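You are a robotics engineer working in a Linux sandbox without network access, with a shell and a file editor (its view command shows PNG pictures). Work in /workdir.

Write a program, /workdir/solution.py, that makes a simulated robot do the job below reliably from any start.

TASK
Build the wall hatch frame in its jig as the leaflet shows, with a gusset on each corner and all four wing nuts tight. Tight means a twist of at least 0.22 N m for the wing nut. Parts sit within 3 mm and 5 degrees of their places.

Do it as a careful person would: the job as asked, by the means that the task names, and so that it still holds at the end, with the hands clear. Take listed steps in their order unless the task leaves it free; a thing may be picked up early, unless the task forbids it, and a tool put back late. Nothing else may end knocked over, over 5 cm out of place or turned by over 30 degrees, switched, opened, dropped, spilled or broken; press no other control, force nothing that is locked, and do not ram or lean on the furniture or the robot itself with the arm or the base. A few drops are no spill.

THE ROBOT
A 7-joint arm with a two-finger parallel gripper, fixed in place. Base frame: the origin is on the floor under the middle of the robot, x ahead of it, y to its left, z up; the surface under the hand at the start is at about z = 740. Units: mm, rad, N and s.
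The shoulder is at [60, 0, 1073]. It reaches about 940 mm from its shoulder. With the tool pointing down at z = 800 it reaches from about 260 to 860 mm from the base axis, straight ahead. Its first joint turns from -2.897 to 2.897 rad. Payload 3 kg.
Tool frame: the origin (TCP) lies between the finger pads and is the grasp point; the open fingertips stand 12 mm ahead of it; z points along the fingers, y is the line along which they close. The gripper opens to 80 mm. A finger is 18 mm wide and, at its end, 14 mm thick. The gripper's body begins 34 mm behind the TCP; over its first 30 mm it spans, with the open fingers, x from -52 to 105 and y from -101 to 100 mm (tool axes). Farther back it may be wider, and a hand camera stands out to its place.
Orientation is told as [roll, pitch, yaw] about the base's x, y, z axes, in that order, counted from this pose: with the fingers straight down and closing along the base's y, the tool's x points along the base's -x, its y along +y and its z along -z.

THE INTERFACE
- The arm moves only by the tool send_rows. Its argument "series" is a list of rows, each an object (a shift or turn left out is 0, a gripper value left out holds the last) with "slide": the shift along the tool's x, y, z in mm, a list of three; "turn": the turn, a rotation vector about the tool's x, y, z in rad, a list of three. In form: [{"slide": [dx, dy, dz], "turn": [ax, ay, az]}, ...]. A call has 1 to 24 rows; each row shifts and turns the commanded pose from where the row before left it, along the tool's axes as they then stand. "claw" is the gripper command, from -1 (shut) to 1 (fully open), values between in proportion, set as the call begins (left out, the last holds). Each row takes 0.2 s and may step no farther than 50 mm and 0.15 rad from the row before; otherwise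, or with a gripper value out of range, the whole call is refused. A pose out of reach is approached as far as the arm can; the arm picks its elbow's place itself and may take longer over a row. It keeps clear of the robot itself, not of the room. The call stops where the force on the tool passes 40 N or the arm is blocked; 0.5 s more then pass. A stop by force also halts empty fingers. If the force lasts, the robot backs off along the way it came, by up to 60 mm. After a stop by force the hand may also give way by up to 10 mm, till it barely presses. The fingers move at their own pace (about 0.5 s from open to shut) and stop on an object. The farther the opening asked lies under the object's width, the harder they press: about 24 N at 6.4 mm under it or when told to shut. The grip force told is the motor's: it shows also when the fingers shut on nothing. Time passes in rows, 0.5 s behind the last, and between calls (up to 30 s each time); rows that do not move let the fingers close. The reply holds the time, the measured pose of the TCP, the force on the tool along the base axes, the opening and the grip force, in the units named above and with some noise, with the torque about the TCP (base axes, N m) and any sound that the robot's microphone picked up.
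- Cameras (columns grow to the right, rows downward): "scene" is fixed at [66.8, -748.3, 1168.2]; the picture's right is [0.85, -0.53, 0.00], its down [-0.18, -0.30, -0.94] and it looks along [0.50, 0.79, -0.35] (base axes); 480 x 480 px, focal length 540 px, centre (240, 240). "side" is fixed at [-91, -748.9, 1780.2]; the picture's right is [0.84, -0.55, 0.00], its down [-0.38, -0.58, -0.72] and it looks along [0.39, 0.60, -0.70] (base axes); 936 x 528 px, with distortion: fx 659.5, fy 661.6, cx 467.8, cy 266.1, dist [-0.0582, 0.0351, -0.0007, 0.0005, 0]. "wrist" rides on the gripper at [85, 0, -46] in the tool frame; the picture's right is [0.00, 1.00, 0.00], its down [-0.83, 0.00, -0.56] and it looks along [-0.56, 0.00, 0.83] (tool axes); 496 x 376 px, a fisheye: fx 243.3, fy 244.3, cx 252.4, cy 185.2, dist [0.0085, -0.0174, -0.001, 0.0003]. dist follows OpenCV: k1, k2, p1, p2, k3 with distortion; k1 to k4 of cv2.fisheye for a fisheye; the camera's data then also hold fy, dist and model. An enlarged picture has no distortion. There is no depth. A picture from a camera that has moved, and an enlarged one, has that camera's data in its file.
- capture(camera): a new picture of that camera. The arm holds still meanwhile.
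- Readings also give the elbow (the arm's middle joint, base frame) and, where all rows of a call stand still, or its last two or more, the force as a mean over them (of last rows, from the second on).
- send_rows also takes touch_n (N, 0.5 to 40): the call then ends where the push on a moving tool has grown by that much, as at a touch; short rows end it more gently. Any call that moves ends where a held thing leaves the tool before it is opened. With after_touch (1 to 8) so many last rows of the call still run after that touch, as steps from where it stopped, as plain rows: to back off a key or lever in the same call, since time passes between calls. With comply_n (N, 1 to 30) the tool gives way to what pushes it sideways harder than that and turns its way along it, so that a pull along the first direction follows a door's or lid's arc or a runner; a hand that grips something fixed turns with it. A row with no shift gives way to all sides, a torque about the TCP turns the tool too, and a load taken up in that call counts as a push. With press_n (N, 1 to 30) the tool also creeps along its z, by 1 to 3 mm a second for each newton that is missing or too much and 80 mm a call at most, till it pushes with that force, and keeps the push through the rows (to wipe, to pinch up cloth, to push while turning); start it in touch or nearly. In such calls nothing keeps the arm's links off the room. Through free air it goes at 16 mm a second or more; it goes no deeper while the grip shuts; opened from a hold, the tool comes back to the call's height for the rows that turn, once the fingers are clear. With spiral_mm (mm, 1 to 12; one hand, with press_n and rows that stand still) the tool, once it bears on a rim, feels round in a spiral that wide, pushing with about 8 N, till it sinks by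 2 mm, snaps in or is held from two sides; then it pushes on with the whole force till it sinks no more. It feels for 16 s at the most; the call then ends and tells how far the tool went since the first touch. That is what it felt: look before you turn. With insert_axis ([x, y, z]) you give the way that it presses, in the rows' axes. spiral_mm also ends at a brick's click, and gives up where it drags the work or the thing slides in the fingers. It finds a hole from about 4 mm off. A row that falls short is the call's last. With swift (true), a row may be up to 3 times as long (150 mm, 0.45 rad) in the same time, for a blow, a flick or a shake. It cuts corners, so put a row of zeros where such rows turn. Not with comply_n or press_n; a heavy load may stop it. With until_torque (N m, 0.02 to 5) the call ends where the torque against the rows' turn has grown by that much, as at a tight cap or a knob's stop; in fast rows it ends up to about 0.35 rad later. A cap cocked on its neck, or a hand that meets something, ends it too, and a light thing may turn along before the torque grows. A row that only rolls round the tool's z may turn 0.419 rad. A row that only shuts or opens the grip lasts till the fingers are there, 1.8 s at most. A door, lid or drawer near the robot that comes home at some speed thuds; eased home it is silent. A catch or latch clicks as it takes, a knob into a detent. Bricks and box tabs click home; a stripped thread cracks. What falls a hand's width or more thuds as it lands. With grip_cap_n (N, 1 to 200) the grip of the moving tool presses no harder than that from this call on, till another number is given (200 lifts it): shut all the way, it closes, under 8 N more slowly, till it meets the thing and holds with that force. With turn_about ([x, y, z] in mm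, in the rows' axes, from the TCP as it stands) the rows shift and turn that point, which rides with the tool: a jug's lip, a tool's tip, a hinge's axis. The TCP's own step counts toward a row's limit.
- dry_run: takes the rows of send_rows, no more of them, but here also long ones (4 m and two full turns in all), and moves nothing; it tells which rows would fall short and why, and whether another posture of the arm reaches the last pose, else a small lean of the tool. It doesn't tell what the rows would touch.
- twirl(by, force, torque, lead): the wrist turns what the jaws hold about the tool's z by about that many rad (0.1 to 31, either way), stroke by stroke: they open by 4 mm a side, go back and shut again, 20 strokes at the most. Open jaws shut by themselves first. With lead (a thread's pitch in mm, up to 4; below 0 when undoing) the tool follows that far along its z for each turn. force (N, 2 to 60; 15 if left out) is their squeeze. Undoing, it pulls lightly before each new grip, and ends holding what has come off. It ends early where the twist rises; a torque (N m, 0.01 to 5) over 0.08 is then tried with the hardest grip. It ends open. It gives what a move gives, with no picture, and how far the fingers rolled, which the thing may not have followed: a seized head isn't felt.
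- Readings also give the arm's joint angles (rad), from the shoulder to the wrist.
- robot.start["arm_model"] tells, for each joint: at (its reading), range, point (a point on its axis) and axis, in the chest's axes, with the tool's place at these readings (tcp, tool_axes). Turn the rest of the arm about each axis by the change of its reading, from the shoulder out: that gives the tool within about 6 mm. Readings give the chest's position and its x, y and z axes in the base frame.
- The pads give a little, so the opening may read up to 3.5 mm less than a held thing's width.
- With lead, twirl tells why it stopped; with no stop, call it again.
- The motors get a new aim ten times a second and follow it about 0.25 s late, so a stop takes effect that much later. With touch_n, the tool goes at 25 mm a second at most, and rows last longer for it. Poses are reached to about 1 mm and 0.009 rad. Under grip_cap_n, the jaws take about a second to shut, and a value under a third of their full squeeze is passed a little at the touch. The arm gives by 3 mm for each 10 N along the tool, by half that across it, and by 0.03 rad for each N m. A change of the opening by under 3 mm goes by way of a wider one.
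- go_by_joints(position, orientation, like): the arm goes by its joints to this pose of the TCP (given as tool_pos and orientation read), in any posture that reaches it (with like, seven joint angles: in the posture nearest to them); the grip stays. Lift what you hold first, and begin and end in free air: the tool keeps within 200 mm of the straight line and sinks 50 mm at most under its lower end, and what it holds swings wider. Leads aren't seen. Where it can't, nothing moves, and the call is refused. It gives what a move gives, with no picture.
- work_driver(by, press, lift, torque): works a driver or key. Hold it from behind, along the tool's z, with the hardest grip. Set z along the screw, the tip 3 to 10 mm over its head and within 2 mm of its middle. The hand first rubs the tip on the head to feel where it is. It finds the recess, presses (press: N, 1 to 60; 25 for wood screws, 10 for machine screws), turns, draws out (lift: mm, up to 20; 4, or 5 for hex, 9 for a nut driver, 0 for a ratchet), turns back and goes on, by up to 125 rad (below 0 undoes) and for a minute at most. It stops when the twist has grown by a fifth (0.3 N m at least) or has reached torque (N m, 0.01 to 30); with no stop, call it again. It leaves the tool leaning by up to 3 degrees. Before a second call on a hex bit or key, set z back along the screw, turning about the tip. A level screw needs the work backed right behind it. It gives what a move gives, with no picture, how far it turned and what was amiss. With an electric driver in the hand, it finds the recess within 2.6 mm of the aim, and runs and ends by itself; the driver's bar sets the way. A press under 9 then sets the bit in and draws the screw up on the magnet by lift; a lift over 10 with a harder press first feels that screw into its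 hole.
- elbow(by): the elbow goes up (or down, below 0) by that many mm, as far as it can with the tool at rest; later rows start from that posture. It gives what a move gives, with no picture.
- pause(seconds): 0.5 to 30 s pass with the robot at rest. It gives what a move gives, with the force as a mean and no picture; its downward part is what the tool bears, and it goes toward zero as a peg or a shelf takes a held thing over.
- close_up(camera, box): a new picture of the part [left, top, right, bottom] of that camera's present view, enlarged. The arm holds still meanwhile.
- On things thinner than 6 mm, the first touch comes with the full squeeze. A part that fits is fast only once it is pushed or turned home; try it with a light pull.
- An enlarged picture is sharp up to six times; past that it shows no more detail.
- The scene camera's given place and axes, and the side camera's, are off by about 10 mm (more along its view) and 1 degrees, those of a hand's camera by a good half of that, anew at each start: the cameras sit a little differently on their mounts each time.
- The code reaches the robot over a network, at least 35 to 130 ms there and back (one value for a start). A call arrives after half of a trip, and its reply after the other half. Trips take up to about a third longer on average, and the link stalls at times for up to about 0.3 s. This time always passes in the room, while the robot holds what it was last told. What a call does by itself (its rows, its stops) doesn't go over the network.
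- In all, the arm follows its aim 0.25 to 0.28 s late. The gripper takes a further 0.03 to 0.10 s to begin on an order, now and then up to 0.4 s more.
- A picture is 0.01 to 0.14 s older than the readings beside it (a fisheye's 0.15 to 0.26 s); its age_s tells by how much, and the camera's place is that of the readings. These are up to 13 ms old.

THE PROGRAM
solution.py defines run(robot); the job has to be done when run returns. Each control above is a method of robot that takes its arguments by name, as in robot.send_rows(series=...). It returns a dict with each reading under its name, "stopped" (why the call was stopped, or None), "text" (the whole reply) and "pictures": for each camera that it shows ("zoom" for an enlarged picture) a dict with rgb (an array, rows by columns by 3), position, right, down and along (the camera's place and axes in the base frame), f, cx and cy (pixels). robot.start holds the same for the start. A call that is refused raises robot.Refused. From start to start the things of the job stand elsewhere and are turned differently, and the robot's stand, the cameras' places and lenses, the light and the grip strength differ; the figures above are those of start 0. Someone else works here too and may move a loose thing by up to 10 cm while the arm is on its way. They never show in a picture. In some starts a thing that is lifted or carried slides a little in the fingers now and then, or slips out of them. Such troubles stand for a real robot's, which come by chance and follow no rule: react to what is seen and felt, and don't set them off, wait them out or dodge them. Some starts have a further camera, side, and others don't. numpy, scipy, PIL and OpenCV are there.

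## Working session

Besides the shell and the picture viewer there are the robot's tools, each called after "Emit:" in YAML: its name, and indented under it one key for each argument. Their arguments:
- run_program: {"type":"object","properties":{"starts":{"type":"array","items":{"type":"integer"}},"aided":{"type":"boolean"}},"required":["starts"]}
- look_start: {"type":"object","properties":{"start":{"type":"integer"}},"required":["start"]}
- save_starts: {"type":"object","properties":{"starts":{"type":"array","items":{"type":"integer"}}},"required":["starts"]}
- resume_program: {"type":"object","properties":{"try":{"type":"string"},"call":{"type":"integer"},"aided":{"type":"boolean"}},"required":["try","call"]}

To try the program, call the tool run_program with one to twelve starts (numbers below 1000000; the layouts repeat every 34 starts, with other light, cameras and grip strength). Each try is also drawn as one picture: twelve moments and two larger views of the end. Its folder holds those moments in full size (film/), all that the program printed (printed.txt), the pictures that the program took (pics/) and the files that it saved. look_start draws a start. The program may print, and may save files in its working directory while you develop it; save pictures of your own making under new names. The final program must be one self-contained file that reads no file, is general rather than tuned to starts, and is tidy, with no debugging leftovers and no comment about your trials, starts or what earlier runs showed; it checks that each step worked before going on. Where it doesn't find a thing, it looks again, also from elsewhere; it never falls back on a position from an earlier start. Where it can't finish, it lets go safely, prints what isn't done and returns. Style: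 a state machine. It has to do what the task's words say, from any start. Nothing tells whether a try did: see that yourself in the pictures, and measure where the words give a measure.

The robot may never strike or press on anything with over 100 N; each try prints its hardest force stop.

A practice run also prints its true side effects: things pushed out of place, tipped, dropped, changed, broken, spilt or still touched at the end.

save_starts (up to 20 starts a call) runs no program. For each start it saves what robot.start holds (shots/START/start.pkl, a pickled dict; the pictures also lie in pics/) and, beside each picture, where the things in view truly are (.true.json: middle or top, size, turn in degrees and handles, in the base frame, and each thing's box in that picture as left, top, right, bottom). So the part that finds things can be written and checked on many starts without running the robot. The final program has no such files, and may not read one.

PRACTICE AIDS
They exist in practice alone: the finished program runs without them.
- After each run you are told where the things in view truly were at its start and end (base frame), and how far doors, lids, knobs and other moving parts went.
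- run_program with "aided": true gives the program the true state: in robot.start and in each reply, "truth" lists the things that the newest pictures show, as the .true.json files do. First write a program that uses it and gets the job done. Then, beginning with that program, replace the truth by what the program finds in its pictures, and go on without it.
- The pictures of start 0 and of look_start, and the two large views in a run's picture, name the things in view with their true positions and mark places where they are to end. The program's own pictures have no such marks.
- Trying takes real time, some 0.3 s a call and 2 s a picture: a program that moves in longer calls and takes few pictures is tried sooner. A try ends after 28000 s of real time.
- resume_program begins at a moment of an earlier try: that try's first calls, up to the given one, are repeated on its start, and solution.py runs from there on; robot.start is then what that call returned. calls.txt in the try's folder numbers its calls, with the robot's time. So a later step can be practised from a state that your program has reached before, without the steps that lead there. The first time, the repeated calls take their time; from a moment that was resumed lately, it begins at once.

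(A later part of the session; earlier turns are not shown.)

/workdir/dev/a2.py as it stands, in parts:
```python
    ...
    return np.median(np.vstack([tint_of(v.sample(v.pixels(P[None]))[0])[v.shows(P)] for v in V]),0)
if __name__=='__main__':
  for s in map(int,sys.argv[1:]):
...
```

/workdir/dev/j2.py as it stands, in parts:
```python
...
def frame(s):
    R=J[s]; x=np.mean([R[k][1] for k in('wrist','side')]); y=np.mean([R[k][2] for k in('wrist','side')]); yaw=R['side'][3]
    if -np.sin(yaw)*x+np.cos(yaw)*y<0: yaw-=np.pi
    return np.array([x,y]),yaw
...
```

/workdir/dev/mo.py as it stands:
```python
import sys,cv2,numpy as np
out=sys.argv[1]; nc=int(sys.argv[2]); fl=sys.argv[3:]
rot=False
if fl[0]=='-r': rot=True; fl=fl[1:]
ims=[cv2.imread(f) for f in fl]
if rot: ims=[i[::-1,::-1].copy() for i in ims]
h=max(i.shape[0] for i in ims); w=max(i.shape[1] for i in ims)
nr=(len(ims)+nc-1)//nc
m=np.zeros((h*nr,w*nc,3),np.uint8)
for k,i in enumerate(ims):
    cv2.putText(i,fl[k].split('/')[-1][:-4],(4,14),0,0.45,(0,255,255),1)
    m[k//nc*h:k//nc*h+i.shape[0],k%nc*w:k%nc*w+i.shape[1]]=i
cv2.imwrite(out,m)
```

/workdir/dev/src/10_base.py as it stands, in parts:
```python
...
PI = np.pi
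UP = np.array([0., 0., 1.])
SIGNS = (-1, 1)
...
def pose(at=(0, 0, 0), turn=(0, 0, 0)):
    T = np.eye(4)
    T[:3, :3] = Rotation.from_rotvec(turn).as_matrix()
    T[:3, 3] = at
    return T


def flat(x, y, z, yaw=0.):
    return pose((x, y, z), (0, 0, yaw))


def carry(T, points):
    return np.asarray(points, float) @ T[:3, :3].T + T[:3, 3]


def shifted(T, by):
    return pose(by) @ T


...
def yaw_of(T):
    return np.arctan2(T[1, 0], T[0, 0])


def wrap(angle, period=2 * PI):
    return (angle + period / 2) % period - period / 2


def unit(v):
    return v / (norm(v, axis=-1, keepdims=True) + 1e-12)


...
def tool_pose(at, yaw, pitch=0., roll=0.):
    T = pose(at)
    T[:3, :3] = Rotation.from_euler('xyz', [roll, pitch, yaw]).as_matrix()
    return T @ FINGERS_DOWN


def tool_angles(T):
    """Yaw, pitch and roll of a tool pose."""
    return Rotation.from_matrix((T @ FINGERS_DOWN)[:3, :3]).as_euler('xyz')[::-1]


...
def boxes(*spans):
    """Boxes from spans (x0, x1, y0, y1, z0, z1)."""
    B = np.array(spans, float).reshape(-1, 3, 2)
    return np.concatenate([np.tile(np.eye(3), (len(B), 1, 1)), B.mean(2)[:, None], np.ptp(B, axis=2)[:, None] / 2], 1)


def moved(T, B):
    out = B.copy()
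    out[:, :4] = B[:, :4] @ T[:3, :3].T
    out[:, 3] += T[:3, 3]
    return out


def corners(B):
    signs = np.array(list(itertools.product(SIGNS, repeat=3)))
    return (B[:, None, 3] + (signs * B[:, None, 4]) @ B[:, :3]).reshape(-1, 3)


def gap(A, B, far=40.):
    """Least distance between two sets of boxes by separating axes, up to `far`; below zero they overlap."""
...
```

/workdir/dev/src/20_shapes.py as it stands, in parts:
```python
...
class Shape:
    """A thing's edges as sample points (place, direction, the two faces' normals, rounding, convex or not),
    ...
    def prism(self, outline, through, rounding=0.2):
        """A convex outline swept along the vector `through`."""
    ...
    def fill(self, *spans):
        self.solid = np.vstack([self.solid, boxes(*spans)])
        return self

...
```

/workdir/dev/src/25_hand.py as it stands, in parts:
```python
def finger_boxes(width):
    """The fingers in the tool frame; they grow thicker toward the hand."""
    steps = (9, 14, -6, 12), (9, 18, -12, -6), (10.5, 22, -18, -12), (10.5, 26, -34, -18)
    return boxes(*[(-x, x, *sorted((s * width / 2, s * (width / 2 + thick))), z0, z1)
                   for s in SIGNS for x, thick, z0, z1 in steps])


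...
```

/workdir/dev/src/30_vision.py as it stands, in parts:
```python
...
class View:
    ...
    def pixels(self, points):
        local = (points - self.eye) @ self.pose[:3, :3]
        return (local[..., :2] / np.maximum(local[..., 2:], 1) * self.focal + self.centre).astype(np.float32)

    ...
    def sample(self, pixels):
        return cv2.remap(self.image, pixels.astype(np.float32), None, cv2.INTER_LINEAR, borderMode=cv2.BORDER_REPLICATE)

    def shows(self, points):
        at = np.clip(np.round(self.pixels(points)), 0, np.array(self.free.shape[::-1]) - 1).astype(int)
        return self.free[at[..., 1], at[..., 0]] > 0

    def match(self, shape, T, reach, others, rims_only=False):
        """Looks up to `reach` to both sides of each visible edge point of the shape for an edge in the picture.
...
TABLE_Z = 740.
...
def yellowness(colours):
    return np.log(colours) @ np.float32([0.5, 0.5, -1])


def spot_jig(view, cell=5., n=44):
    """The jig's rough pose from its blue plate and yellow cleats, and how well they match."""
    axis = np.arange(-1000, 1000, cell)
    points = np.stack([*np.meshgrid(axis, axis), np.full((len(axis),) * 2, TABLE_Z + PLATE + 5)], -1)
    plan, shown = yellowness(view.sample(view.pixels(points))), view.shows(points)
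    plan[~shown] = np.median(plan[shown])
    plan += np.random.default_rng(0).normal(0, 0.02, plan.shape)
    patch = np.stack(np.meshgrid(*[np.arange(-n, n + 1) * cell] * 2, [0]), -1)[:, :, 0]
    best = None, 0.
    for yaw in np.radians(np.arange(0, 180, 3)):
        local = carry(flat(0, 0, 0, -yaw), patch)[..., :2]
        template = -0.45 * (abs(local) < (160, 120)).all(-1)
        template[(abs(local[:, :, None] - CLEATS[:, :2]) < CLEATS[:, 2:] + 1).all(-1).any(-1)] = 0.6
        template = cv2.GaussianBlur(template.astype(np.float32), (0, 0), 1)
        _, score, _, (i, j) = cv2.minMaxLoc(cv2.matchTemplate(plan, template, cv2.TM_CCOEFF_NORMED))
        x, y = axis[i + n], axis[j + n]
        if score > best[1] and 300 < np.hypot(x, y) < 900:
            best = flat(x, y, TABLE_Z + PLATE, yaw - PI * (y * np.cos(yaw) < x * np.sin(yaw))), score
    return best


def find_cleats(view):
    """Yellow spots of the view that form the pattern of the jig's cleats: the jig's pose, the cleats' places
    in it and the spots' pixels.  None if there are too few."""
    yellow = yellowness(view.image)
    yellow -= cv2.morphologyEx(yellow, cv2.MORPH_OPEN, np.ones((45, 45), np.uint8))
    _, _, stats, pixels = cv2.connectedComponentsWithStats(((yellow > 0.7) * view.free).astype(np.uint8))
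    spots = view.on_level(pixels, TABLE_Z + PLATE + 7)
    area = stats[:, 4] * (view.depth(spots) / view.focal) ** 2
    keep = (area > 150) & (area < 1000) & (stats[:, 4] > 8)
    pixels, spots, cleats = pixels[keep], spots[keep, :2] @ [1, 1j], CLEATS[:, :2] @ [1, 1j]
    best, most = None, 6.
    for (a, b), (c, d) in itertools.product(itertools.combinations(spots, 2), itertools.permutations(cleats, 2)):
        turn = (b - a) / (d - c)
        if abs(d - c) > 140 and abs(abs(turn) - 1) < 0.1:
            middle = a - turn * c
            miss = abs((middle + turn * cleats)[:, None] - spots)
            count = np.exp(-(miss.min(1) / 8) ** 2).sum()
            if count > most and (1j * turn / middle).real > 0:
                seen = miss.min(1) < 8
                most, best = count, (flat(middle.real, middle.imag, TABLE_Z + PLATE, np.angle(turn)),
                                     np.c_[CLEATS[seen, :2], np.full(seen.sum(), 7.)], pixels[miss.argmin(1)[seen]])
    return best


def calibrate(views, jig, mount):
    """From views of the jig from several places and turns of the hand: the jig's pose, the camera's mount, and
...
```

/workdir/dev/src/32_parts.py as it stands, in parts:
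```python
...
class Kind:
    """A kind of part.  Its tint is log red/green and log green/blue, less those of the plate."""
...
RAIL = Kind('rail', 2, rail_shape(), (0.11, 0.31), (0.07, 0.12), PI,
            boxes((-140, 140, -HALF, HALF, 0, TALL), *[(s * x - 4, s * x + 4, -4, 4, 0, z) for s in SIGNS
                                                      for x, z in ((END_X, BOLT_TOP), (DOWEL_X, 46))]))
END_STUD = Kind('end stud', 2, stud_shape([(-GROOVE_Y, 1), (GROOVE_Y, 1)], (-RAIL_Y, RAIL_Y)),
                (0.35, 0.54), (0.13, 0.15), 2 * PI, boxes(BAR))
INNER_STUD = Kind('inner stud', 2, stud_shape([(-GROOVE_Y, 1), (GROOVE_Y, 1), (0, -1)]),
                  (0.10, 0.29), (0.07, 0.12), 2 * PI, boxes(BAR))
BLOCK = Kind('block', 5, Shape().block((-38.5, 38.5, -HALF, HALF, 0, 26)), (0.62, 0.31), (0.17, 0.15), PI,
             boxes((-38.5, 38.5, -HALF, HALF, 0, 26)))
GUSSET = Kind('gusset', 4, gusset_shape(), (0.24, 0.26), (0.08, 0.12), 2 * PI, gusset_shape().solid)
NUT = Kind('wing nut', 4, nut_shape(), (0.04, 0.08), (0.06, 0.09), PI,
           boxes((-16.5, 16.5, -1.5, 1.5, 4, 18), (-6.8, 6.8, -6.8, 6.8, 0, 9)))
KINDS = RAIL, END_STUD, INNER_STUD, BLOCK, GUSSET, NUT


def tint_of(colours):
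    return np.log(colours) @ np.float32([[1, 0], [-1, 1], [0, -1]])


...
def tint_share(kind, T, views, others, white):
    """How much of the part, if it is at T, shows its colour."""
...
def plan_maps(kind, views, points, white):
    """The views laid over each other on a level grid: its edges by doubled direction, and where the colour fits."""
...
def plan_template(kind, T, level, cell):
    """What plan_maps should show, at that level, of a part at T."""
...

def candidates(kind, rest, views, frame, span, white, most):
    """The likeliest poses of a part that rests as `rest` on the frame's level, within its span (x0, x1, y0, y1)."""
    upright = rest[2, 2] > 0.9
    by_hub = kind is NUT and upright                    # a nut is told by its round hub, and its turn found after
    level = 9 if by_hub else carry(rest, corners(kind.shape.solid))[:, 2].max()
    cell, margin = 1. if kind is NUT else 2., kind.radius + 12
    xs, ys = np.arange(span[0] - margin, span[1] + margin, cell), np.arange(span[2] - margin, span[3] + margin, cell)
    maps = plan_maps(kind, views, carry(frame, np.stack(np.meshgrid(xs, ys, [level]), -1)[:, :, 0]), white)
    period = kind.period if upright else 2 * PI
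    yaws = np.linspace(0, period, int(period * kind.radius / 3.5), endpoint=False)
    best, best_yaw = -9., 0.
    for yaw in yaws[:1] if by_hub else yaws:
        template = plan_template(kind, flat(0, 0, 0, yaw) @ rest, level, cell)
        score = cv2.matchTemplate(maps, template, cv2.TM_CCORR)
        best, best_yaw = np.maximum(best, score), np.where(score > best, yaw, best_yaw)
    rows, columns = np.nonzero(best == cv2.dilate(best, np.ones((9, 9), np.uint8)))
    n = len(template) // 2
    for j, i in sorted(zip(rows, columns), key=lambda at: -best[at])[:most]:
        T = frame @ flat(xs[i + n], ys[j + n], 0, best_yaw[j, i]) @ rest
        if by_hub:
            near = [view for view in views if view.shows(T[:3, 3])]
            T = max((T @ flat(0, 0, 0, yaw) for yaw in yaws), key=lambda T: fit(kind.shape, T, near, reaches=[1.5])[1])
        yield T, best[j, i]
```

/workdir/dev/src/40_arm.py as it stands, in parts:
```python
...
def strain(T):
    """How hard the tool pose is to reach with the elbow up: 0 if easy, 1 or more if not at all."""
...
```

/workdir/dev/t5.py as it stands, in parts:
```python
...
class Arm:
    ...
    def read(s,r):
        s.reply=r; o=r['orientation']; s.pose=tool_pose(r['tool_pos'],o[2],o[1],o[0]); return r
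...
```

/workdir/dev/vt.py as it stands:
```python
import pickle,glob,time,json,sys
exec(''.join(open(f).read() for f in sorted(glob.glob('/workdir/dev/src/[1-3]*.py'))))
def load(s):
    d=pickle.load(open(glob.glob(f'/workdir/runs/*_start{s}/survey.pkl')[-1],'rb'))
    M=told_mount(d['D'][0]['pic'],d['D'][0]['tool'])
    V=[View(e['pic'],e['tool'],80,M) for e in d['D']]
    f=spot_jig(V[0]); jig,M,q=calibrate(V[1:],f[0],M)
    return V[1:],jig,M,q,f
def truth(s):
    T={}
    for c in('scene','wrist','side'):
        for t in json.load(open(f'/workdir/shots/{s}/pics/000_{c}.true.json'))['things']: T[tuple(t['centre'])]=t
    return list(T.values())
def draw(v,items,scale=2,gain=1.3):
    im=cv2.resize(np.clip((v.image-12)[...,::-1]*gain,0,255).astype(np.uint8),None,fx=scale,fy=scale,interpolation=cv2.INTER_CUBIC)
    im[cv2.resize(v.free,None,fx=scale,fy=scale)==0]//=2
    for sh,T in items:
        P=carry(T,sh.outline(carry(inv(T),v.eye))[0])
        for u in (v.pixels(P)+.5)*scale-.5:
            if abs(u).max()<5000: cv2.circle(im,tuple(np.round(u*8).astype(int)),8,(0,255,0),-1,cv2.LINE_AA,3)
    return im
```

```bash
cd /workdir/dev; python3 - <<'E'
s=open('src/32_parts.py').read()
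s=s.replace('''KINDS = RAIL, END_STUD, INNER_STUD, BLOCK, GUSSET, NUT
''','''KINDS = RAIL, END_STUD, INNER_STUD, BLOCK, GUSSET, NUT            # in the leaflet's order
LEAFLET_LEAN = pose(turn=(-0.463, 0, 0))
LEAFLET = Kind('leaflet', 1, Shape(12).prism(carry(LEAFLET_LEAN, [(-210, 0, 0), (210, 0, 0), (210, 0, 297), (-210, 0, 297)]),
                                             (0, 1, 0), 0).fill((-210, 210, 0, 8, -1, 1)),
               (0.02, 0.04), (0.06, 0.1), 2 * PI, moved(LEAFLET_LEAN, boxes((-213, 213, -1, 30, 0, 300))))
''')
a=s.index('def candidates')
s=s[:a]+'''def candidates(kind, rest, views, frame, span, white, most, yaws=None):
    """The likeliest poses of a part that rests as `rest` on the frame's level, within its span (x0, x1, y0, y1)."""
    upright = rest[2, 2] > 0.9
    by_hub = kind is NUT and upright                    # a nut is told by its round hub, and its turn found after
    level = 9 if by_hub else carry(rest, corners(kind.shape.solid))[:, 2].max()
    cell, margin = 1. if kind is NUT else 2., kind.radius + 12
    xs, ys = np.arange(span[0] - margin, span[1] + margin, cell), np.arange(span[2] - margin, span[3] + margin, cell)
    maps = plan_maps(kind, views, carry(frame, np.stack(np.meshgrid(xs, ys, [level]), -1)[:, :, 0]), white)
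    if yaws is None:
        period = kind.period if upright else 2 * PI
        yaws = np.linspace(0, period, int(period * kind.radius / 3.5), endpoint=False)
    best, best_yaw = -9., 0.
    for yaw in yaws[:1] if by_hub else yaws:
        template = plan_template(kind, flat(0, 0, 0, yaw) @ rest, level, cell)
        score = cv2.matchTemplate(maps, template, cv2.TM_CCORR)
        best, best_yaw = np.maximum(best, score), np.where(score > best, yaw, best_yaw)
    rows, columns = np.nonzero(best == cv2.dilate(best, np.ones((9, 9), np.uint8)))
    n = len(template) // 2
    for j, i in sorted(zip(rows, columns), key=lambda at: -best[at])[:most]:
        T = frame @ flat(xs[i + n], ys[j + n], 0, best_yaw[j, i]) @ rest
        if by_hub:
            T = max((T @ flat(0, 0, 0, yaw) for yaw in yaws), key=lambda T: fit(kind.shape, T, views, reaches=[1.5])[1])
        yield T


def rate(kind, T, views, others, white, **options):
    """The pose fitted to the views, and its merit: the share of edges that fit, less if the colour is wrong."""
    T, share = fit(kind.shape, T, views, others, **options)
    return T, share * min(1, tint_share(kind, T, views, others, white) / 0.25)


def plate_tint(views, jig):
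    P = carry(jig, np.stack(np.meshgrid(*[np.arange(-60, 61, 20)] * 2, [0]), -1).reshape(-1, 3))
    return np.median(np.vstack([tint_of(view.sample(view.pixels(P[None]))[0])[view.shows(P)] for view in views]), 0)


def find_leaflet(views, bench, white):
    found = [fit(LEAFLET.shape, T @ flat(dx, 0, 0), views, reaches=(8, 5, 3, 2)) for dx in (-25, -12, 0, 12, 25)
             for T in candidates(LEAFLET, np.eye(4), views, bench, (-300, 300, 125, 350), white, 2,
                                 np.arange(-0.5, 0.5, 0.015))] if False else []
    for T in candidates(LEAFLET, np.eye(4), views, bench, (-300, 300, 125, 350), white, 3, np.arange(-0.5, 0.5, 0.015)):
        found += [fit(LEAFLET.shape, T @ flat(dx, 0, 0), views, reaches=(8, 5, 3, 2)) for dx in (-12, 0, 12)]
    return max(found, key=lambda f: f[1])
'''
s=s.replace('''    found = [fit(LEAFLET.shape, T @ flat(dx, 0, 0), views, reaches=(8, 5, 3, 2)) for dx in (-25, -12, 0, 12, 25)
             for T in candidates(LEAFLET, np.eye(4), views, bench, (-300, 300, 125, 350), white, 2,
                                 np.arange(-0.5, 0.5, 0.015))] if False else []
''','    found = []\n')
open('src/32_parts.py','w').write(s)
E
cat > a5.py <<'E'
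from vt import *
NM=dict(notched=RAIL,drilled=END_STUD,grooved=INNER_STUD,short=BLOCK,corner=GUSSET,wing=NUT)
from multiprocessing import Pool
cv2.setNumThreads(1)
def one(s):
    V,jig,M,q,f=load(s); white=plate_tint(V,jig); TR=truth(s); bench=jig@flat(0,0,-12)
    L,sc=find_leaflet(V,bench,white); l=inv(bench)@L
    txt=f'{s} cal {q:.2f} leaflet {l[:2,3].round()} {np.degrees(yaw_of(l)):.0f} {sc:.2f}'; parts=[]; taken=moved(jig,JIG.solid)
    for kind in (BLOCK,GUSSET,END_STUD,RAIL,INNER_STUD,NUT):
        C=sorted([rate(kind,T,V,taken,white) for T in candidates(kind,np.eye(4),V,bench,(-450,480,-250,360),white,kind.count+5)],key=lambda c:-c[1]); n=0; txt+=' | '
        for T,e in C:
            if gap(moved(T,kind.shape.solid),taken)<-2: continue
            ok=any(NM[t['name'].split()[0]] is kind and norm(T[:2,3]-t['centre'][:2])<2.5 and abs(wrap(yaw_of(T)-np.radians(t['yaw'])+PI*(kind is INNER_STUD),kind.period))<.06 for t in TR)
            n+=1
            if n>kind.count: txt+=f'({e:.2f})'; break
            txt+=f"{'' if ok else '?'}{e:.2f} "; taken=np.vstack([taken,moved(T,kind.shape.solid)]); parts.append((KINDS.index(kind),T))
    print(txt,flush=True)
    if s in (0,8,13): cv2.imwrite(f'l{s}.png',draw(V[7],[(LEAFLET.shape,L)],1))
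    return dict(jig=jig,mount=M,white=white,leaflet=L,parts=parts)
if __name__=='__main__':
    pickle.dump(Pool(2).map(one,range(17),1),open('layouts.pkl','wb'))
E
export OMP_NUM_THREADS=1 OPENBLAS_NUM_THREADS=1; time python3 a5.py; python3 mo.py m.png 3 l0.png l8.png l13.png
```

```text
0 cal 0.69 leaflet [-42. 208.] -0 0.63 | 0.86 0.82 0.78 0.72 0.70 (0.26) | 0.87 0.86 0.86 0.75  | 0.78 0.77 (0.03) | 0.72 0.69  | 0.73 0.71  | ?0.74 ?0.66 ?0.66 0.62 
1 cal 0.63 leaflet [-97. 160.] -1 0.56 | 0.85 0.82 0.82 0.79 0.74 (0.00) | 0.81 0.80 0.78 0.75  | 0.73 0.64 (0.03) | 0.66 0.63  | 0.73 0.68  | ?0.66 ?0.61 0.54 ?0.53 
3 cal 0.65 leaflet [-18. 220.] 11 0.79 | 0.90 0.89 0.88 0.87 0.81 (0.27) | 0.86 0.83 0.82 0.80 (0.00) | 0.82 0.82 (0.04) | 0.73 0.72  | 0.74 0.71 (0.24) | 0.66 ?0.65 ?0.63 ?0.61 
2 cal 0.69 leaflet [-110.  172.] 1 0.60 | 0.90 0.89 0.87 0.85 0.79 (0.05) | 0.83 0.82 0.82 0.79  | 0.82 0.79 (0.03) | 0.73 0.68  | 0.79 0.76  | ?0.71 ?0.65 0.63 ?0.59 
4 cal 0.53 leaflet [-77. 222.] -13 0.58 | 0.79 0.75 0.72 0.70 0.68 (0.23) | 0.69 0.65 0.65 0.63  | 0.67 0.64 (0.04) | 0.61 0.58  | 0.61 0.59  | 0.56 ?0.48 ?0.47 ?0.43 (0.02)
5 cal 0.59 leaflet [107. 198.] 0 0.61 | 0.84 0.84 0.74 0.63 0.62 (0.26) | 0.78 0.73 0.71 0.61 (0.00) | 0.59 0.59 (0.03) | 0.57 0.50  | 0.73 0.63  | ?0.58 ?0.57 0.53 ?0.42 (0.05)
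6 cal 0.63 leaflet [-20. 179.] -4 0.73 | 0.83 0.79 0.77 0.74 0.73 (0.30) | 0.80 0.77 0.77 0.75  | 0.83 0.71 (0.02) | 0.70 0.68  | 0.69 0.65  | ?0.72 0.67 ?0.55 ?0.54 
7 cal 0.66 leaflet [-28. 215.] -6 0.54 | 0.86 0.77 0.76 0.76 0.72 (0.33) | 0.84 0.82 0.81 0.78  | 0.78 0.76 (0.05) | 0.70 0.69  | 0.71 0.70  | 0.69 ?0.68 ?0.58 ?0.55 
9 cal 0.69 leaflet [ 95. 226.] 17 0.61 | 0.86 0.84 0.83 0.83 0.79 (0.31) | 0.85 0.84 0.83 0.82  | 0.83 0.76 (0.03) | 0.71 0.69  | 0.81 0.75  | ?0.73 ?0.68 0.63 ?0.62 (0.00)
10 cal 0.59 leaflet [-114.  198.] -2 0.63 | 0.80 0.79 0.71 0.71 0.52 (0.30) | 0.73 0.73 0.72 0.71  | 0.73 0.68 (0.04) | 0.68 0.66  | 0.70 0.47 (0.35) | 0.69 ?0.65 ?0.56 ?0.54 (0.02)
12 cal 0.64 leaflet [116. 187.] -4 0.57 | 0.83 0.80 0.78 0.74 0.70 (0.03) | 0.79 0.79 0.78 0.73  | 0.74 0.74 (0.02) | 0.69 0.61  | 0.70 0.67  | ?0.68 ?0.62 0.59 ?0.58 
13 cal 0.65 leaflet [ 36. 211.] 4 0.73 | 0.85 0.84 0.79 0.78 0.72 (0.33) | 0.84 0.83 0.82 0.73  | 0.84 0.77 (0.03) | 0.68 0.68  | 0.79 0.70  | ?0.66 ?0.60 ?0.58 0.43 (0.02)
14 cal 0.62 leaflet [ 80. 206.] -5 0.65 | 0.81 0.80 0.75 0.75 0.73 (0.40) | 0.79 0.78 0.76 0.68  | 0.76 0.72 (0.02) | 0.69 0.64  | 0.67 0.65  | ?0.67 ?0.63 ?0.61 0.57 
15 cal 0.56 leaflet [ 33. 223.] -7 0.70 | 0.81 0.75 0.74 0.72 0.60 (0.00) | 0.73 0.73 0.71 0.70  | 0.73 0.68 (0.01) | 0.66 0.62 (0.20) | 0.63 0.57 (0.26) | ?0.67 ?0.54 ?0.45 ?0.39 
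16 cal 0.65 leaflet [-34. 225.] 1 0.59 | 0.91 0.89 0.83 0.81 0.80 (0.27) | 0.84 0.79 0.74 0.73  | 0.68 0.58 (0.05) | 0.68 0.66  | 0.73 0.71  | ?0.70 ?0.64 ?0.64 0.61 (0.18)multiprocessing.pool.RemoteTraceback: 
"""
Traceback (most recent call last):
  File "/workdir/dev/a5.py", line 6, in one
    V,jig,M,q,f=load(s); white=plate_tint(V,jig); TR=truth(s); bench=jig@flat(0,0,-12)
                ~~~~^^^
  File "/workdir/dev/vt.py", line 7, in load
    f=spot_jig(V[0]); jig,M,q=calibrate(V[1:],f[0],M)
                              ~~~~~~~~~^^^^^^^^^^^^^^
  File "<string>", line 459, in calibrate
ValueError: need at least one array to concatenate
"""

The above exception was the direct cause of the following exception:

Traceback (most recent call last):
  File "/workdir/dev/a5.py", line 21, in <module>
    pickle.dump(Pool(2).map(one,range(17),1),open('layouts.pkl','wb'))
                ~~~~~~~~~~~^^^^^^^^^^^^^^^^^
ValueError: need at least one array to concatenate

real	2m38.231s
user	4m48.537s
sys	0m3.495s
[ WARN:0@0.027] global loadsave.cpp:275 findDecoder imread_('l8.png'): can't open/read file: check file path/integrity
Traceback (most recent call last):
  File "/workdir/dev/mo.py", line 7, in <module>
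    h=max(i.shape[0] for i in ims); w=max(i.shape[1] for i in ims)
  File "/workdir/dev/mo.py", line 7, in <genexpr>
    h=max(i.shape[0] for i in ims); w=max(i.shape[1] for i in ims)
          ^^^^^^^
AttributeError: 'NoneType' object has no attribute 'shape'
```

```bash
cd /workdir; cat dev/jigs.pkl >/dev/null; python3 - <<'E'
import pickle,numpy as np
J=pickle.load(open('dev/jigs.pkl','rb'))
for s in (8,11):
    d=pickle.load(open(f'runs/010_start{s}/survey.pkl','rb')); print(s,d['J'][:3,3],J[s],d['D'][0]['tool'][:3,3])
E
python3 dev/mo.py dev/m.png 4 $(ls runs/010_start8/pics/*zoom.png | head -2) $(ls runs/010_start11/pics/*zoom.png | head -2)
```

```text
8 [ 30. 150. 740.] {'scene': (0.6515312790870667, np.float64(535.0), np.float64(535.0), np.float64(2.356194490192345)), 'wrist': (0.6388561725616455, np.float64(505.0), np.float64(510.0), np.float64(2.356194490192345)), 'side': (0.7909239530563354, np.float64(525.0), np.float64(515.0), np.float64(2.356194490192345))} [ 120.3  359.  1034.7]
11 [775. 385. 740.] {'scene': (0.6832509636878967, np.float64(490.0), np.float64(-405.0), np.float64(0.7853981633974483)), 'wrist': (0.4710015058517456, np.float64(480.0), np.float64(-405.0), np.float64(0.7853981633974483)), 'side': (0.8246543407440186, np.float64(485.0), np.float64(-410.0), np.float64(0.7853981633974483))} [502.2  74.9 990.1]
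```

View /workdir/dev/m.png

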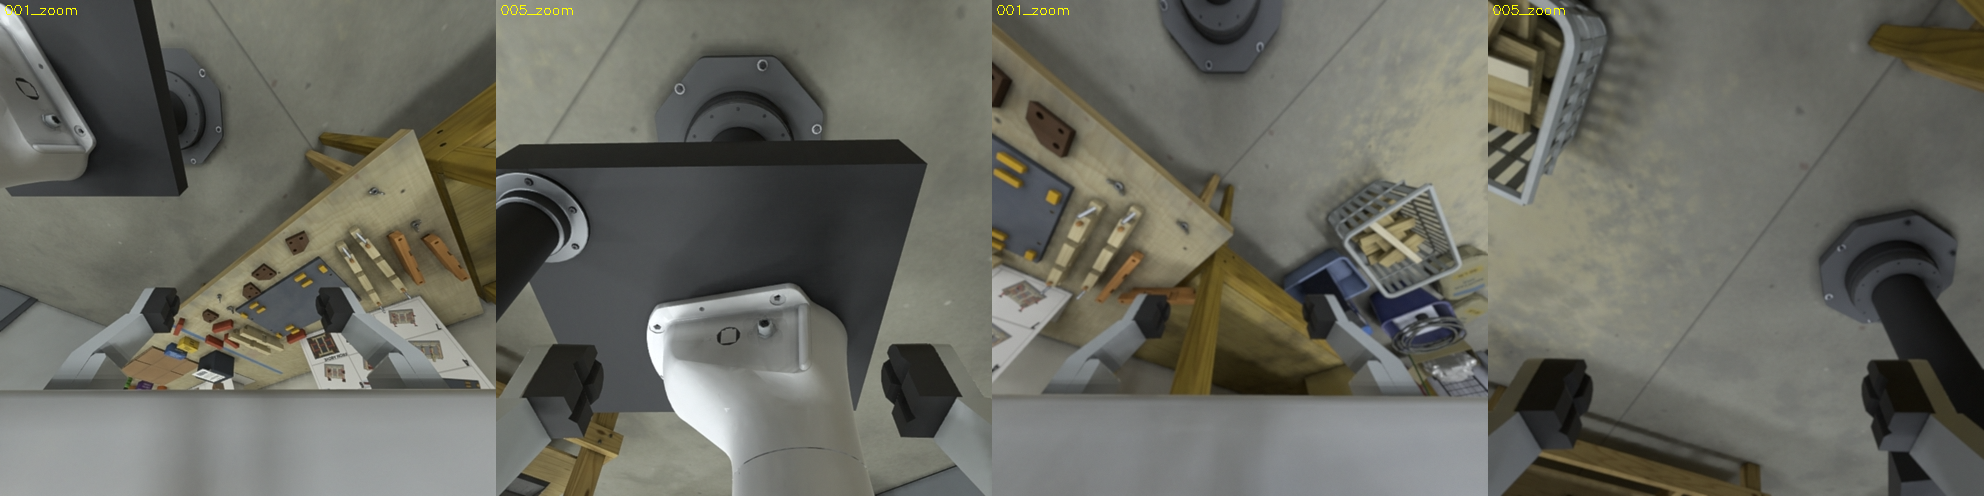

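```bash
cd /workdir/dev; python3 - <<'E'
s=open('src/30_vision.py').read()
a=s.index('def spot_jig'); b=s.index('    plan[~shown]')
s=s[:a]+'''def spot_jig(picture, cell=5., n=44):
    """The jig's rough pose in any camera's picture, from its blue plate and yellow cleats, and how well they match."""
    axis = np.arange(-1000, 1000, cell)
    points = np.stack(np.meshgrid(axis, axis, [TABLE_Z + PLATE + 5]), -1)[:, :, 0]
    local = (points - picture['position']) @ np.stack([picture[k] for k in ('right', 'down', 'along')], 1)
    off_axis = np.arctan2(norm(local[..., :2], axis=2), local[..., 2])
    spread = off_axis if picture.get('model') == 'fisheye' else np.tan(np.minimum(off_axis, 1.5))
    pixels = unit(local[..., :2]) * spread[..., None] * picture['f'] + (picture['cx'], picture['cy'])
    shown = ((pixels > 1) & (pixels < np.array(picture['rgb'].shape[1::-1]) - 2)).all(2) & (off_axis < 1.05)
    plan = cv2.remap(yellowness(picture['rgb'] + np.float32(12)), pixels.astype(np.float32), None, cv2.INTER_LINEAR)
'''+s[b:]
s=s.replace("    plan[~shown] = np.median(plan[shown])\n","    plan[~shown] = np.median(plan[shown]) if shown.any() else 0\n")
s=s.replace("    best = None, 0.\n    for yaw in np.radians","    best = flat(600, 0, TABLE_Z + PLATE), 0.\n    for yaw in np.radians")
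s=s.replace('''def find_cleats(view):''','''def jig_guesses(pictures):
    """Rough poses of the jig, first those on which most cameras agree."""
    found = [spot_jig(picture) for picture in pictures]
    support = [score + sum(s for U, s in found if norm((U - T)[:3, 3]) < 90) for T, score in found]
    return [found[i][0] for i in np.argsort(support)[::-1] if support[i] > 0.9]


def find_cleats(view):''')
open('src/30_vision.py','w').write(s)
s=open('vt.py').read()
s=s.replace("f=spot_jig(V[0]); jig,M,q=calibrate(V[1:],f[0],M)","f=find_cleats(V[4]); jig,M,q=calibrate(V[1:],f[0],M)")
open('vt.py','w').write(s)
s=open('a5.py').read()
s=s.replace("Pool(2).map(one,range(17),1)","dict(zip(S,Pool(2).map(one,S,1)))").replace("if __name__=='__main__':","if __name__=='__main__':\n    S=[s for s in range(17) if s not in (8,11)]").replace("(0,8,13)","(0,9,13)")
open('a5.py','w').write(s)
E
cat > a6.py <<'E'
from vt import *
for s in range(17):
    d=pickle.load(open(f'/workdir/shots/{s}/start.pkl','rb')); t=time.time()
    print(s,[(k,*T[:2,3].astype(int).tolist(),round(np.degrees(yaw_of(T))),round(sc,2)) for k,p in d['pictures'].items() for T,sc in [spot_jig(p)]],round(time.time()-t,1))
E
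export OMP_NUM_THREADS=1 OPENBLAS_NUM_THREADS=1; python3 a6.py; (python3 a5.py > a5.txt 2>&1 &) ; cd ..; python3 dev/mo.py dev/m.png 4 shots/{0,4,11,14}/pics/000_scene.png
```

```text
0 [('scene', 585, 95, -90, 0.69), ('wrist', 580, 85, -90, 0.77), ('side', 580, 115, -90, 0.79)] 0.8
1 [('scene', 380, 500, -45, 0.53), ('wrist', 370, 445, -45, 0.72), ('side', 385, 440, -45, 0.73)] 0.8
2 [('scene', 485, 460, -48, 0.68), ('wrist', 480, 465, -45, 0.71), ('side', 465, 470, -45, 0.74)] 0.8
3 [('scene', 410, 365, -45, 0.65), ('wrist', 390, 410, -45, 0.65), ('side', 410, 410, -45, 0.82)] 0.8
4 [('scene', 575, 395, -45, 0.77), ('wrist', 555, 405, -45, 0.71), ('side', 560, 400, -45, 0.78)] 0.8
5 [('scene', 425, 465, -45, 0.68), ('wrist', 415, 480, -45, 0.56), ('side', 400, 500, -45, 0.76)] 0.8
6 [('scene', 585, -50, -90, 0.6), ('wrist', 580, -55, -90, 0.76), ('side', 580, -50, -90, 0.76)] 0.8
7 [('scene', 395, 430, -45, 0.66), ('wrist', 410, 405, -45, 0.77), ('side', 425, 410, -45, 0.78)] 0.8
8 [('scene', 535, 535, -45, 0.65), ('wrist', 505, 510, -45, 0.64), ('side', 525, 515, -45, 0.79)] 0.8
9 [('scene', 315, 430, -45, 0.75), ('wrist', 345, 415, -45, 0.74), ('side', 335, 400, -45, 0.74)] 0.8
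10 [('scene', 585, -10, -90, 0.8), ('wrist', 575, -5, -90, 0.85), ('side', 570, -15, -90, 0.84)] 0.8
11 [('scene', 495, -405, -135, 0.68), ('wrist', 475, -400, -135, 0.46), ('side', 485, -410, -135, 0.83)] 0.8
12 [('scene', 375, 390, -45, 0.51), ('wrist', 375, 440, -45, 0.65), ('side', 385, 450, -45, 0.79)] 0.8
13 [('scene', 395, 400, -42, 0.55), ('wrist', 410, 415, -45, 0.6), ('side', 410, 410, -45, 0.8)] 0.7
14 [('scene', 615, 80, -90, 0.56), ('wrist', 625, 95, -90, 0.82), ('side', 630, 90, -90, 0.84)] 0.8
15 [('scene', 490, 375, -45, 0.63), ('wrist', 485, 405, -45, 0.81), ('side', 475, 410, -45, 0.79)] 0.8
16 [('scene', 585, 125, -90, 0.73), ('wrist', 590, 100, -90, 0.8), ('side', 580, 90, -90, 0.84)] 0.8
```

View /workdir/dev/m.png

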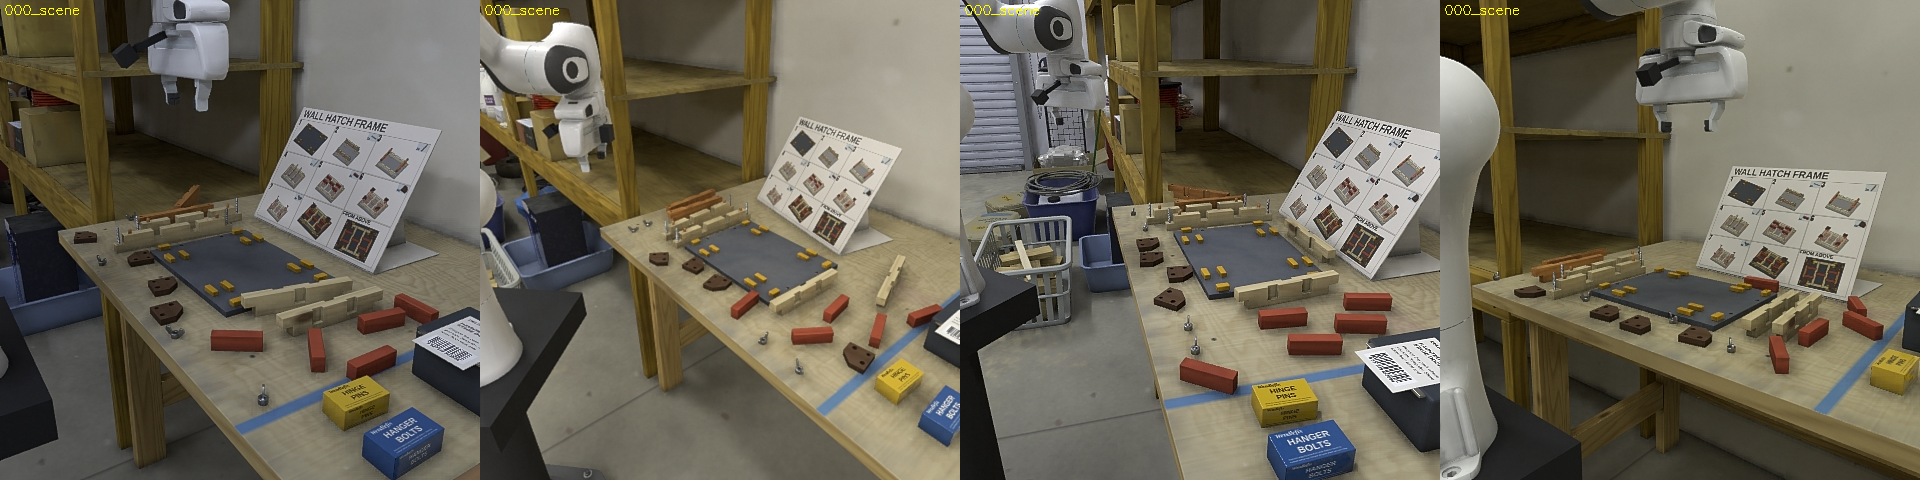

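```bash
cd /workdir/dev; cat > a7.py <<'E'
from vt import *
# shelf corner triangulated over several starts, in the bench frame; each scene camera is first aligned on the jig
from scipy.optimize import least_squares
obs={0:[(302,68),(97,68)],4:[(776-480,77),(617-480,95)],14:[(1669-1440,135),(1503-1440,132)],11:[(1356-960,70),(1150-960,73)]}
J={0:flat(580.7,95.1,740,-PI/2),4:flat(555.3,406.8,740,-PI/4),14:flat(630,95,740,-PI/2),11:flat(485,-407,740,-3*PI/4)}
for k in (0,1):
    A=[];b=[]
    for s,o in obs.items():
        c=pickle.load(open(f'/workdir/shots/{s}/start.pkl','rb'))['pictures']['scene']; u,v=o[k]
        d=unit(c['right']*(u-c['cx'])/c['f']+c['down']*(v-c['cy'])/c['f']+c['along']); e=carry(inv(J[s]),c['position']); d=d@J[s][:3,:3]
        print(s,e.round(),(e+d*(-450-e[0])/d[0]).round())
        P=np.eye(3)-np.outer(d,d); A.append(P); b.append(P@e)
    print('tri',np.linalg.lstsq(np.vstack(A),np.concatenate(b),rcond=None)[0].round())
E
python3 a7.py; sleep 100; cat a5.txt | cut -c1-60
```

```text
0 [ 843. -514.  428.] [-450.  506.  351.]
4 [ 648. -636.  539.] [-450.  540.  358.]
14 [ 594. -757.  313.] [-450.  507.  352.]
11 [ 866. -315.  431.] [-450.  498.  356.]
tri [-421.  486.  357.]
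0 [ 843. -514.  428.] [-450.  -98.  366.]
4 [ 648. -636.  539.] [-450. -105.  358.]
14 [ 594. -757.  313.] [-450. -120.  347.]
11 [ 866. -315.  431.] [-450. -117.  356.]
tri [-460. -106.  356.]
0 cal 0.69 leaflet [-42. 208.] -0 0.63 | 0.86 0.82 0.78 0.72
1 cal 0.63 leaflet [-97. 160.] -1 0.56 | 0.85 0.82 0.82 0.79
2 cal 0.69 leaflet [-110.  172.] 1 0.60 | 0.90 0.89 0.87 0.8
3 cal 0.65 leaflet [-18. 220.] 11 0.79 | 0.90 0.89 0.88 0.87
4 cal 0.53 leaflet [-77. 222.] -13 0.58 | 0.79 0.75 0.73 0.7
5 cal 0.59 leaflet [107. 198.] 0 0.61 | 0.84 0.84 0.74 0.63 
6 cal 0.63 leaflet [-20. 179.] -4 0.72 | 0.82 0.79 0.77 0.74
7 cal 0.67 leaflet [-28. 215.] -6 0.54 | 0.86 0.77 0.76 0.76
9 cal 0.69 leaflet [ 95. 226.] 17 0.61 | 0.86 0.85 0.83 0.83
10 cal 0.59 leaflet [-114.  198.] -2 0.63 | 0.81 0.79 0.72 0
```

```bash
cd /workdir/dev; cat > src/50_plan.py <<'E'


# ---------------------------------------------------------------- planning: grips, places, and room for the hand

BENCH_SPAN = (-420, 470, -240, 370)          # where parts may lie, in the jig's axes
FURNITURE = boxes((-423, 900, -244, 450, -60, -2), (-900, 900, 450, 500, 0, 800),              # bench, wall
                  (-515, -455, -170, -80, -100, 800), (-900, -440, -170, 450, 325, 365),       # the rack beside it
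                  (425, 555, 15, 135, 0, 80), (420, 480, -140, -55, 0, 35))                    # beyond the tape
CARRY_HEIGHT = PLATE + BOLT_TOP + 9          # of a carried part's underside, over the bench


class Slot:
    """A part's place in the jig, the poses in which it fits, and the height over it at which it first meets the frame."""

    def __init__(self, kind, at, yaws, entry):
        self.kind, self.entry = kind, entry
        self.poses = [flat(*at, yaw) for yaw in yaws]
        self.part, self.done = None, False


def frame_slots():
    ends = [(a, b) for b in (1, -1) for a in SIGNS]
    gussets = []
    for a, b in ends:
        yaw = np.arctan2(b, a) + 3 * PI / 4
        at = (a * END_X, b * RAIL_Y, TALL) - carry(flat(0, 0, 0, yaw), GUSSET_HOLE)
        gussets.append(Slot(GUSSET, at, [yaw], BOLT_TOP - TALL))
    return ([Slot(RAIL, (0, s * RAIL_Y, 0), (0, PI), 10) for s in (1, -1)]
            + [Slot(END_STUD, (s * END_X, 0, 0), [s * PI / 2], TALL) for s in SIGNS]
            + [Slot(INNER_STUD, (s * INNER_X, 0, 0), [-s * PI / 2], TALL) for s in SIGNS]
            + [Slot(BLOCK, (x, y, 12), (0, PI), 26) for x, y in [(0, 0)] + [(a * 87, b * GROOVE_Y) for a, b in ends]]
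            + gussets
            + [Slot(NUT, (a * END_X, b * RAIL_Y, TALL + GUSSET_THICK), np.arange(8) * PI / 4, 7) for a, b in ends])


class Part:
    def __init__(self, kind, T):
        self.kind, self.pose = kind, T
        self.slot = None


class Grip:
    """The tool's pose in the part's frame, the part's width between the pads, and how poor a hold that is."""

    def __init__(self, tool, width, cost):
        self.tool, self.width, self.cost = tool, width, cost


def grips_for(kind):
    """Each grip as where the pads meet the part, how low their tips may go, their turn, the width and its cost."""
    offsets = {RAIL: (0, 20, 70), END_STUD: (0, 12, 56), INNER_STUD: (17, 56), BLOCK: (0, 14, 26)}
    if kind in offsets:
        tips = 6 if kind is BLOCK else 18
        spots = [((x, 0), tips + higher, 0, 19, abs(x) / 20 + higher / 4) for higher in (0, 6)
                 for x in {s * x for x in offsets[kind] for s in SIGNS}]
    elif kind is GUSSET:
        spots = [((-0.25, -12.5), 3, PI / 2, 49.5, 0), ((-12.5, -0.25), 3, 0, 49.5, 0), ((-5.9, -5.9), 3, -PI / 4, 54, 1)]
    else:
        spots = [((0, 0), 2.5, 0, 13.6, 0), ((0, 0), 9, PI / 2, 33, 2), *[((0, y), 9, PI / 2, 33, 3) for y in (-5, 5)]]
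    grips = []
    for (at, tips, yaw, width, cost), flip, lean in itertools.product(spots, (0, PI), (0, .25, -.25, .5, -.5, .7, -.7)):
        z = tips + 12 * np.cos(lean) + 9 * abs(np.sin(lean))
        tool = tool_pose((*at, z), yaw + flip, lean)
        if kind in (GUSSET, NUT):
            tool = shifted(tool, -tool[:3, 2] * (1, 1, 0) * 6)
        grips.append(Grip(tool, width, cost + 6 * abs(lean)))
    return sorted(grips, key=lambda grip: grip.cost)


GRIPS = {kind: grips_for(kind) for kind in KINDS}


def pose_cost(tool, width, obstacles, margins=(8, 4)):
    """How awkward it is to bring the hand down to this pose round something so wide, and the opening to use."""
    hard = max(strain(tool), strain(shifted(tool, 30 * UP)))
    if hard >= 1:
        return np.inf, None
    body = min(gap(moved(shifted(tool, z * UP), HAND_BODY), obstacles, 10) for z in (0, 25))
    if body < 2.5:
        return np.inf, None
    best = np.inf, None
    for margin in margins:
        fingers = moved(tool, finger_boxes(width + 2 * margin))
        room = min(margin, gap(fingers, obstacles, 10))
        if room > 1.9:
            best = min(best, (2 * hard + max(0, 7 - body) / 2 + max(0, 6 - room) / 2, width + 2 * margin))
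    return best


class Plan:
    """How to take a part, and the pose to put it in: in a slot, or (with no slot) on the bench."""

    def __init__(self, part, grip, opening, goal, slot, cost):
        self.part, self.grip, self.opening, self.goal, self.slot, self.cost = part, grip, opening, goal, slot, cost


class World:
    """What is known to be on the bench."""

    def __init__(self, jig, leaflet):
        self.jig, self.bench = jig, jig @ flat(0, 0, -PLATE)
        self.fixed = np.vstack([moved(self.bench, FURNITURE), moved(jig, JIG.solid), moved(leaflet, LEAFLET.bulk)])
        self.parts, self.slots = [], frame_slots()

    def obstacles(self, without=None):
        return np.vstack([self.fixed] + [moved(p.pose, p.kind.bulk) for p in self.parts if p is not without])

    def occluders(self, without=None):
        return np.vstack([moved(self.jig, JIG.solid)] + [moved(p.pose, p.kind.shape.solid) for p in self.parts if p is not without])

    def frame_before(self, kind):
        """The bench as it will be when the last part of this kind is fetched, but for loose parts."""
        return np.vstack([self.fixed] + [moved(self.jig @ slot.poses[0], slot.kind.bulk) for slot in self.slots
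                                         if KINDS.index(slot.kind) <= KINDS.index(kind)])

    def loose(self, kind=None):
        return [p for p in self.parts if p.slot is None and kind in (None, p.kind)]

    def free_slots(self, kind):
        return [slot for slot in self.slots if slot.kind is kind and slot.part is None]

    def takes(self, part, obstacles, below=lambda: np.inf):
        """The grips by which the part can be taken, each with its cost and opening."""
        for grip in GRIPS[part.kind]:
            if grip.cost >= below():
                return
            cost, opening = pose_cost(part.pose @ grip.tool, grip.width, obstacles)
            if opening:
                yield grip, grip.cost + cost, opening

    def best_slot(self, kind, tool, width, obstacles):
        """Cost, pose and slot of the easiest place for a part in whose frame the tool is so."""
        return min(((pose_cost(self.jig @ T @ tool, width, obstacles, [4])[0] - 1 + 0.01 * i, self.jig @ T, slot)
                    for i, slot in enumerate(self.free_slots(kind)) for T in slot.poses), key=lambda option: option[0])

    def plan_fitting(self, part, obstacles=None):
        """The best way straight into a slot, or None."""
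        best, now = Plan(part, None, None, None, None, np.inf), self.obstacles(part)
        for grip, cost, opening in self.takes(part, now if obstacles is None else obstacles, lambda: best.cost):
            if cost < best.cost:
                more, goal, slot = self.best_slot(part.kind, grip.tool, grip.width, now)
                if cost + more < best.cost:
                    best = Plan(part, grip, opening, goal, slot, cost + more)
        return best if best.grip else None
E
cat > a8.py <<'E'
from vt import *
exec(open('src/40_arm.py').read()+open('src/50_plan.py').read())
L=pickle.load(open('layouts.pkl','rb'))
for s,d in L.items():
    t=time.time(); W=World(d['jig'],d['leaflet']); W.parts=[Part(KINDS[k],T) for k,T in d['parts']]; txt=f'{s}:'
    for kind in KINDS:
        txt+=' |'
        while W.loose(kind):
            P=[p for p in map(W.plan_fitting,W.loose(kind)) if p]
            if not P:
                part=W.loose(kind)[0]; l=inv(W.bench)@part.pose; slot=W.free_slots(kind)[0]; goal=W.jig@slot.poses[0]
                txt+=f" X({l[0,3]:.0f},{l[1,3]:.0f},{np.degrees(yaw_of(l)):.0f},r{norm(part.pose[:2,3]-[60,0]):.0f},{len(list(W.takes(part,W.obstacles(part))))})"
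            else:
                p=min(P,key=lambda p:p.cost); part,slot,goal=p.part,p.slot,p.goal; lean=tool_angles(p.grip.tool)[1]
                txt+=f' {p.cost:.1f}'+(f'L{lean:.1f}' if abs(lean)>.01 else '')
            part.pose=goal; part.slot=slot; slot.part=part
    print(txt,round(time.time()-t,1),flush=True)
E
export OMP_NUM_THREADS=1 OPENBLAS_NUM_THREADS=1; python3 a8.py
```

```text
0: | 0.1 1.0 | 0.6 5.8L-0.2 | 0.8 0.9 | 0.0 1.3 1.7 2.6 5.0L0.5 | 1.0 2.5L0.2 3.4L-0.2 3.9L-0.2 | 2.1 2.4L0.3 2.4L0.3 3.5L-0.2 0.9
1: | 1.0 1.0 | 0.0 1.7 | 0.9 2.6 | 0.0 0.0 0.7 2.9 X(369,61,65,r661,0) | 1.0 1.8 2.4 2.5 | 1.5 2.0 3.5L-0.2 X(124,-131,170,r408,0) 0.9
2: | 2.5 0.0 | 0.6 4.9L0.5 | 1.9 1.0 | 0.0 0.0 0.0 X(197,117,92,r771,0) X(305,199,104,r879,0) | 1.0 1.0 1.7 2.3 | 1.5 1.5 1.5 1.5 0.9
3: | 0.0 1.2 | 0.0 2.8 | 0.8 2.8 | 0.0 0.6 1.6 3.3 X(372,80,81,r702,0) | 2.2 2.4 2.5L0.3 3.0L0.2 | 1.5 1.5 2.9 X(53,-128,173,r410,0) 0.9
4: | 0.0 0.0 | 1.0 0.0 | 0.9 6.7L-0.2 | 0.0 0.0 0.0 X(356,-19,113,r747,1) X(392,93,74,r860,0) | 1.0 1.0 1.2 4.8L0.2 | 1.5 1.5 1.5 1.5 0.9
5: | 1.0 0.0 | 0.0 X(-411,77,-136,r831,0) | 0.8 2.4L0.3 | 0.0 0.7 1.7 X(417,220,14,r873,0) X(331,58,84,r691,0) | 1.0 1.4 1.9 2.4 | 2.4L0.3 2.4L-0.2 2.4L-0.2 4.1L0.5 0.9
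6: | 1.0 0.0 | 0.0 5.1L0.7 | 1.9 2.0 | 0.0 0.0 0.0 1.9 X(51,-131,1,r403,0) | 2.5L-0.2 2.5L0.2 X(-52,-155,-3,r365,0) X(-129,-159,-117,r368,0) | 1.5 1.9 2.2 2.3 1.0
7: | 1.0 0.0 | 2.3 0.0 | 0.8 3.4 | 0.0 0.0 0.4 X(366,213,140,r819,0) X(361,80,55,r697,0) | 1.0 2.0 2.5L0.3 X(72,-175,-151,r365,0) | 1.5 2.4L0.3 3.9L0.3 X(468,-34,115,r663,0) 1.0
9: | 1.1 0.3 | 0.0 5.1L0.7 | 0.8 3.4 | 0.0 0.0 0.9 X(425,263,162,r823,0) X(359,47,78,r599,0) | 2.2 2.5L0.2 2.7 4.4L0.2 | 1.5 1.5 2.4L0.3 2.4L0.3 1.3
10: | 0.2 1.0 | 0.0 4.7 | 0.9 X(191,230,65,r775,1) | 0.0 0.0 0.0 0.0 2.9L0.3 | 2.5L0.2 2.5L-0.2 2.9L0.3 4.2L0.2 | 1.5 1.5 1.5 2.4L-0.2 0.8
12: | 0.0 2.5 | 0.0 X(-386,92,90,r788,5) | 1.9 0.8 | 0.0 0.0 0.9 2.2L0.3 2.7 | 1.4 2.5L0.2 2.6 3.0L-0.2 | 1.5 1.5 2.4L0.3 X(169,-10,116,r534,0) 0.8
13: | 0.0 1.0 | 2.6 0.0 | 0.8 0.8 | 0.0 0.0 0.7 1.2 X(390,72,118,r704,0) | 1.3 2.5L0.2 2.5L0.3 X(-128,-155,-166,r417,1) | 2.0 2.1 3.5L-0.2 4.1L0.5 0.9
14: | 1.0 0.0 | 1.0 0.0 | 1.9 0.8 | 0.0 0.0 0.0 3.0L0.5 X(103,153,7,r723,0) | 1.0 2.4 2.4 2.8L0.2 | 2.3 2.4L-0.2 4.1L-0.5 X(77,-131,155,r439,0) 0.9
15: | 1.0 0.0 | 0.0 0.4 | 0.8 2.3 | 0.0 0.0 4.0 0.0 X(434,-33,21,r712,0) | 1.0 1.4 2.4 5.7L0.2 | 1.5 2.0 3.5L-0.2 X(33,145,125,r734,0) 1.0
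16: | 3.0 1.0 | 0.0 3.4L0.3 | 0.8 0.8 | 0.0 0.4 0.7 X(393,214,108,r792,0) X(382,108,101,r691,0) | 2.0 2.5L0.2 X(32,-149,-170,r376,0) X(-56,-162,56,r388,0) | 1.5 1.5 2.1 3.5L0.2 1.1
```

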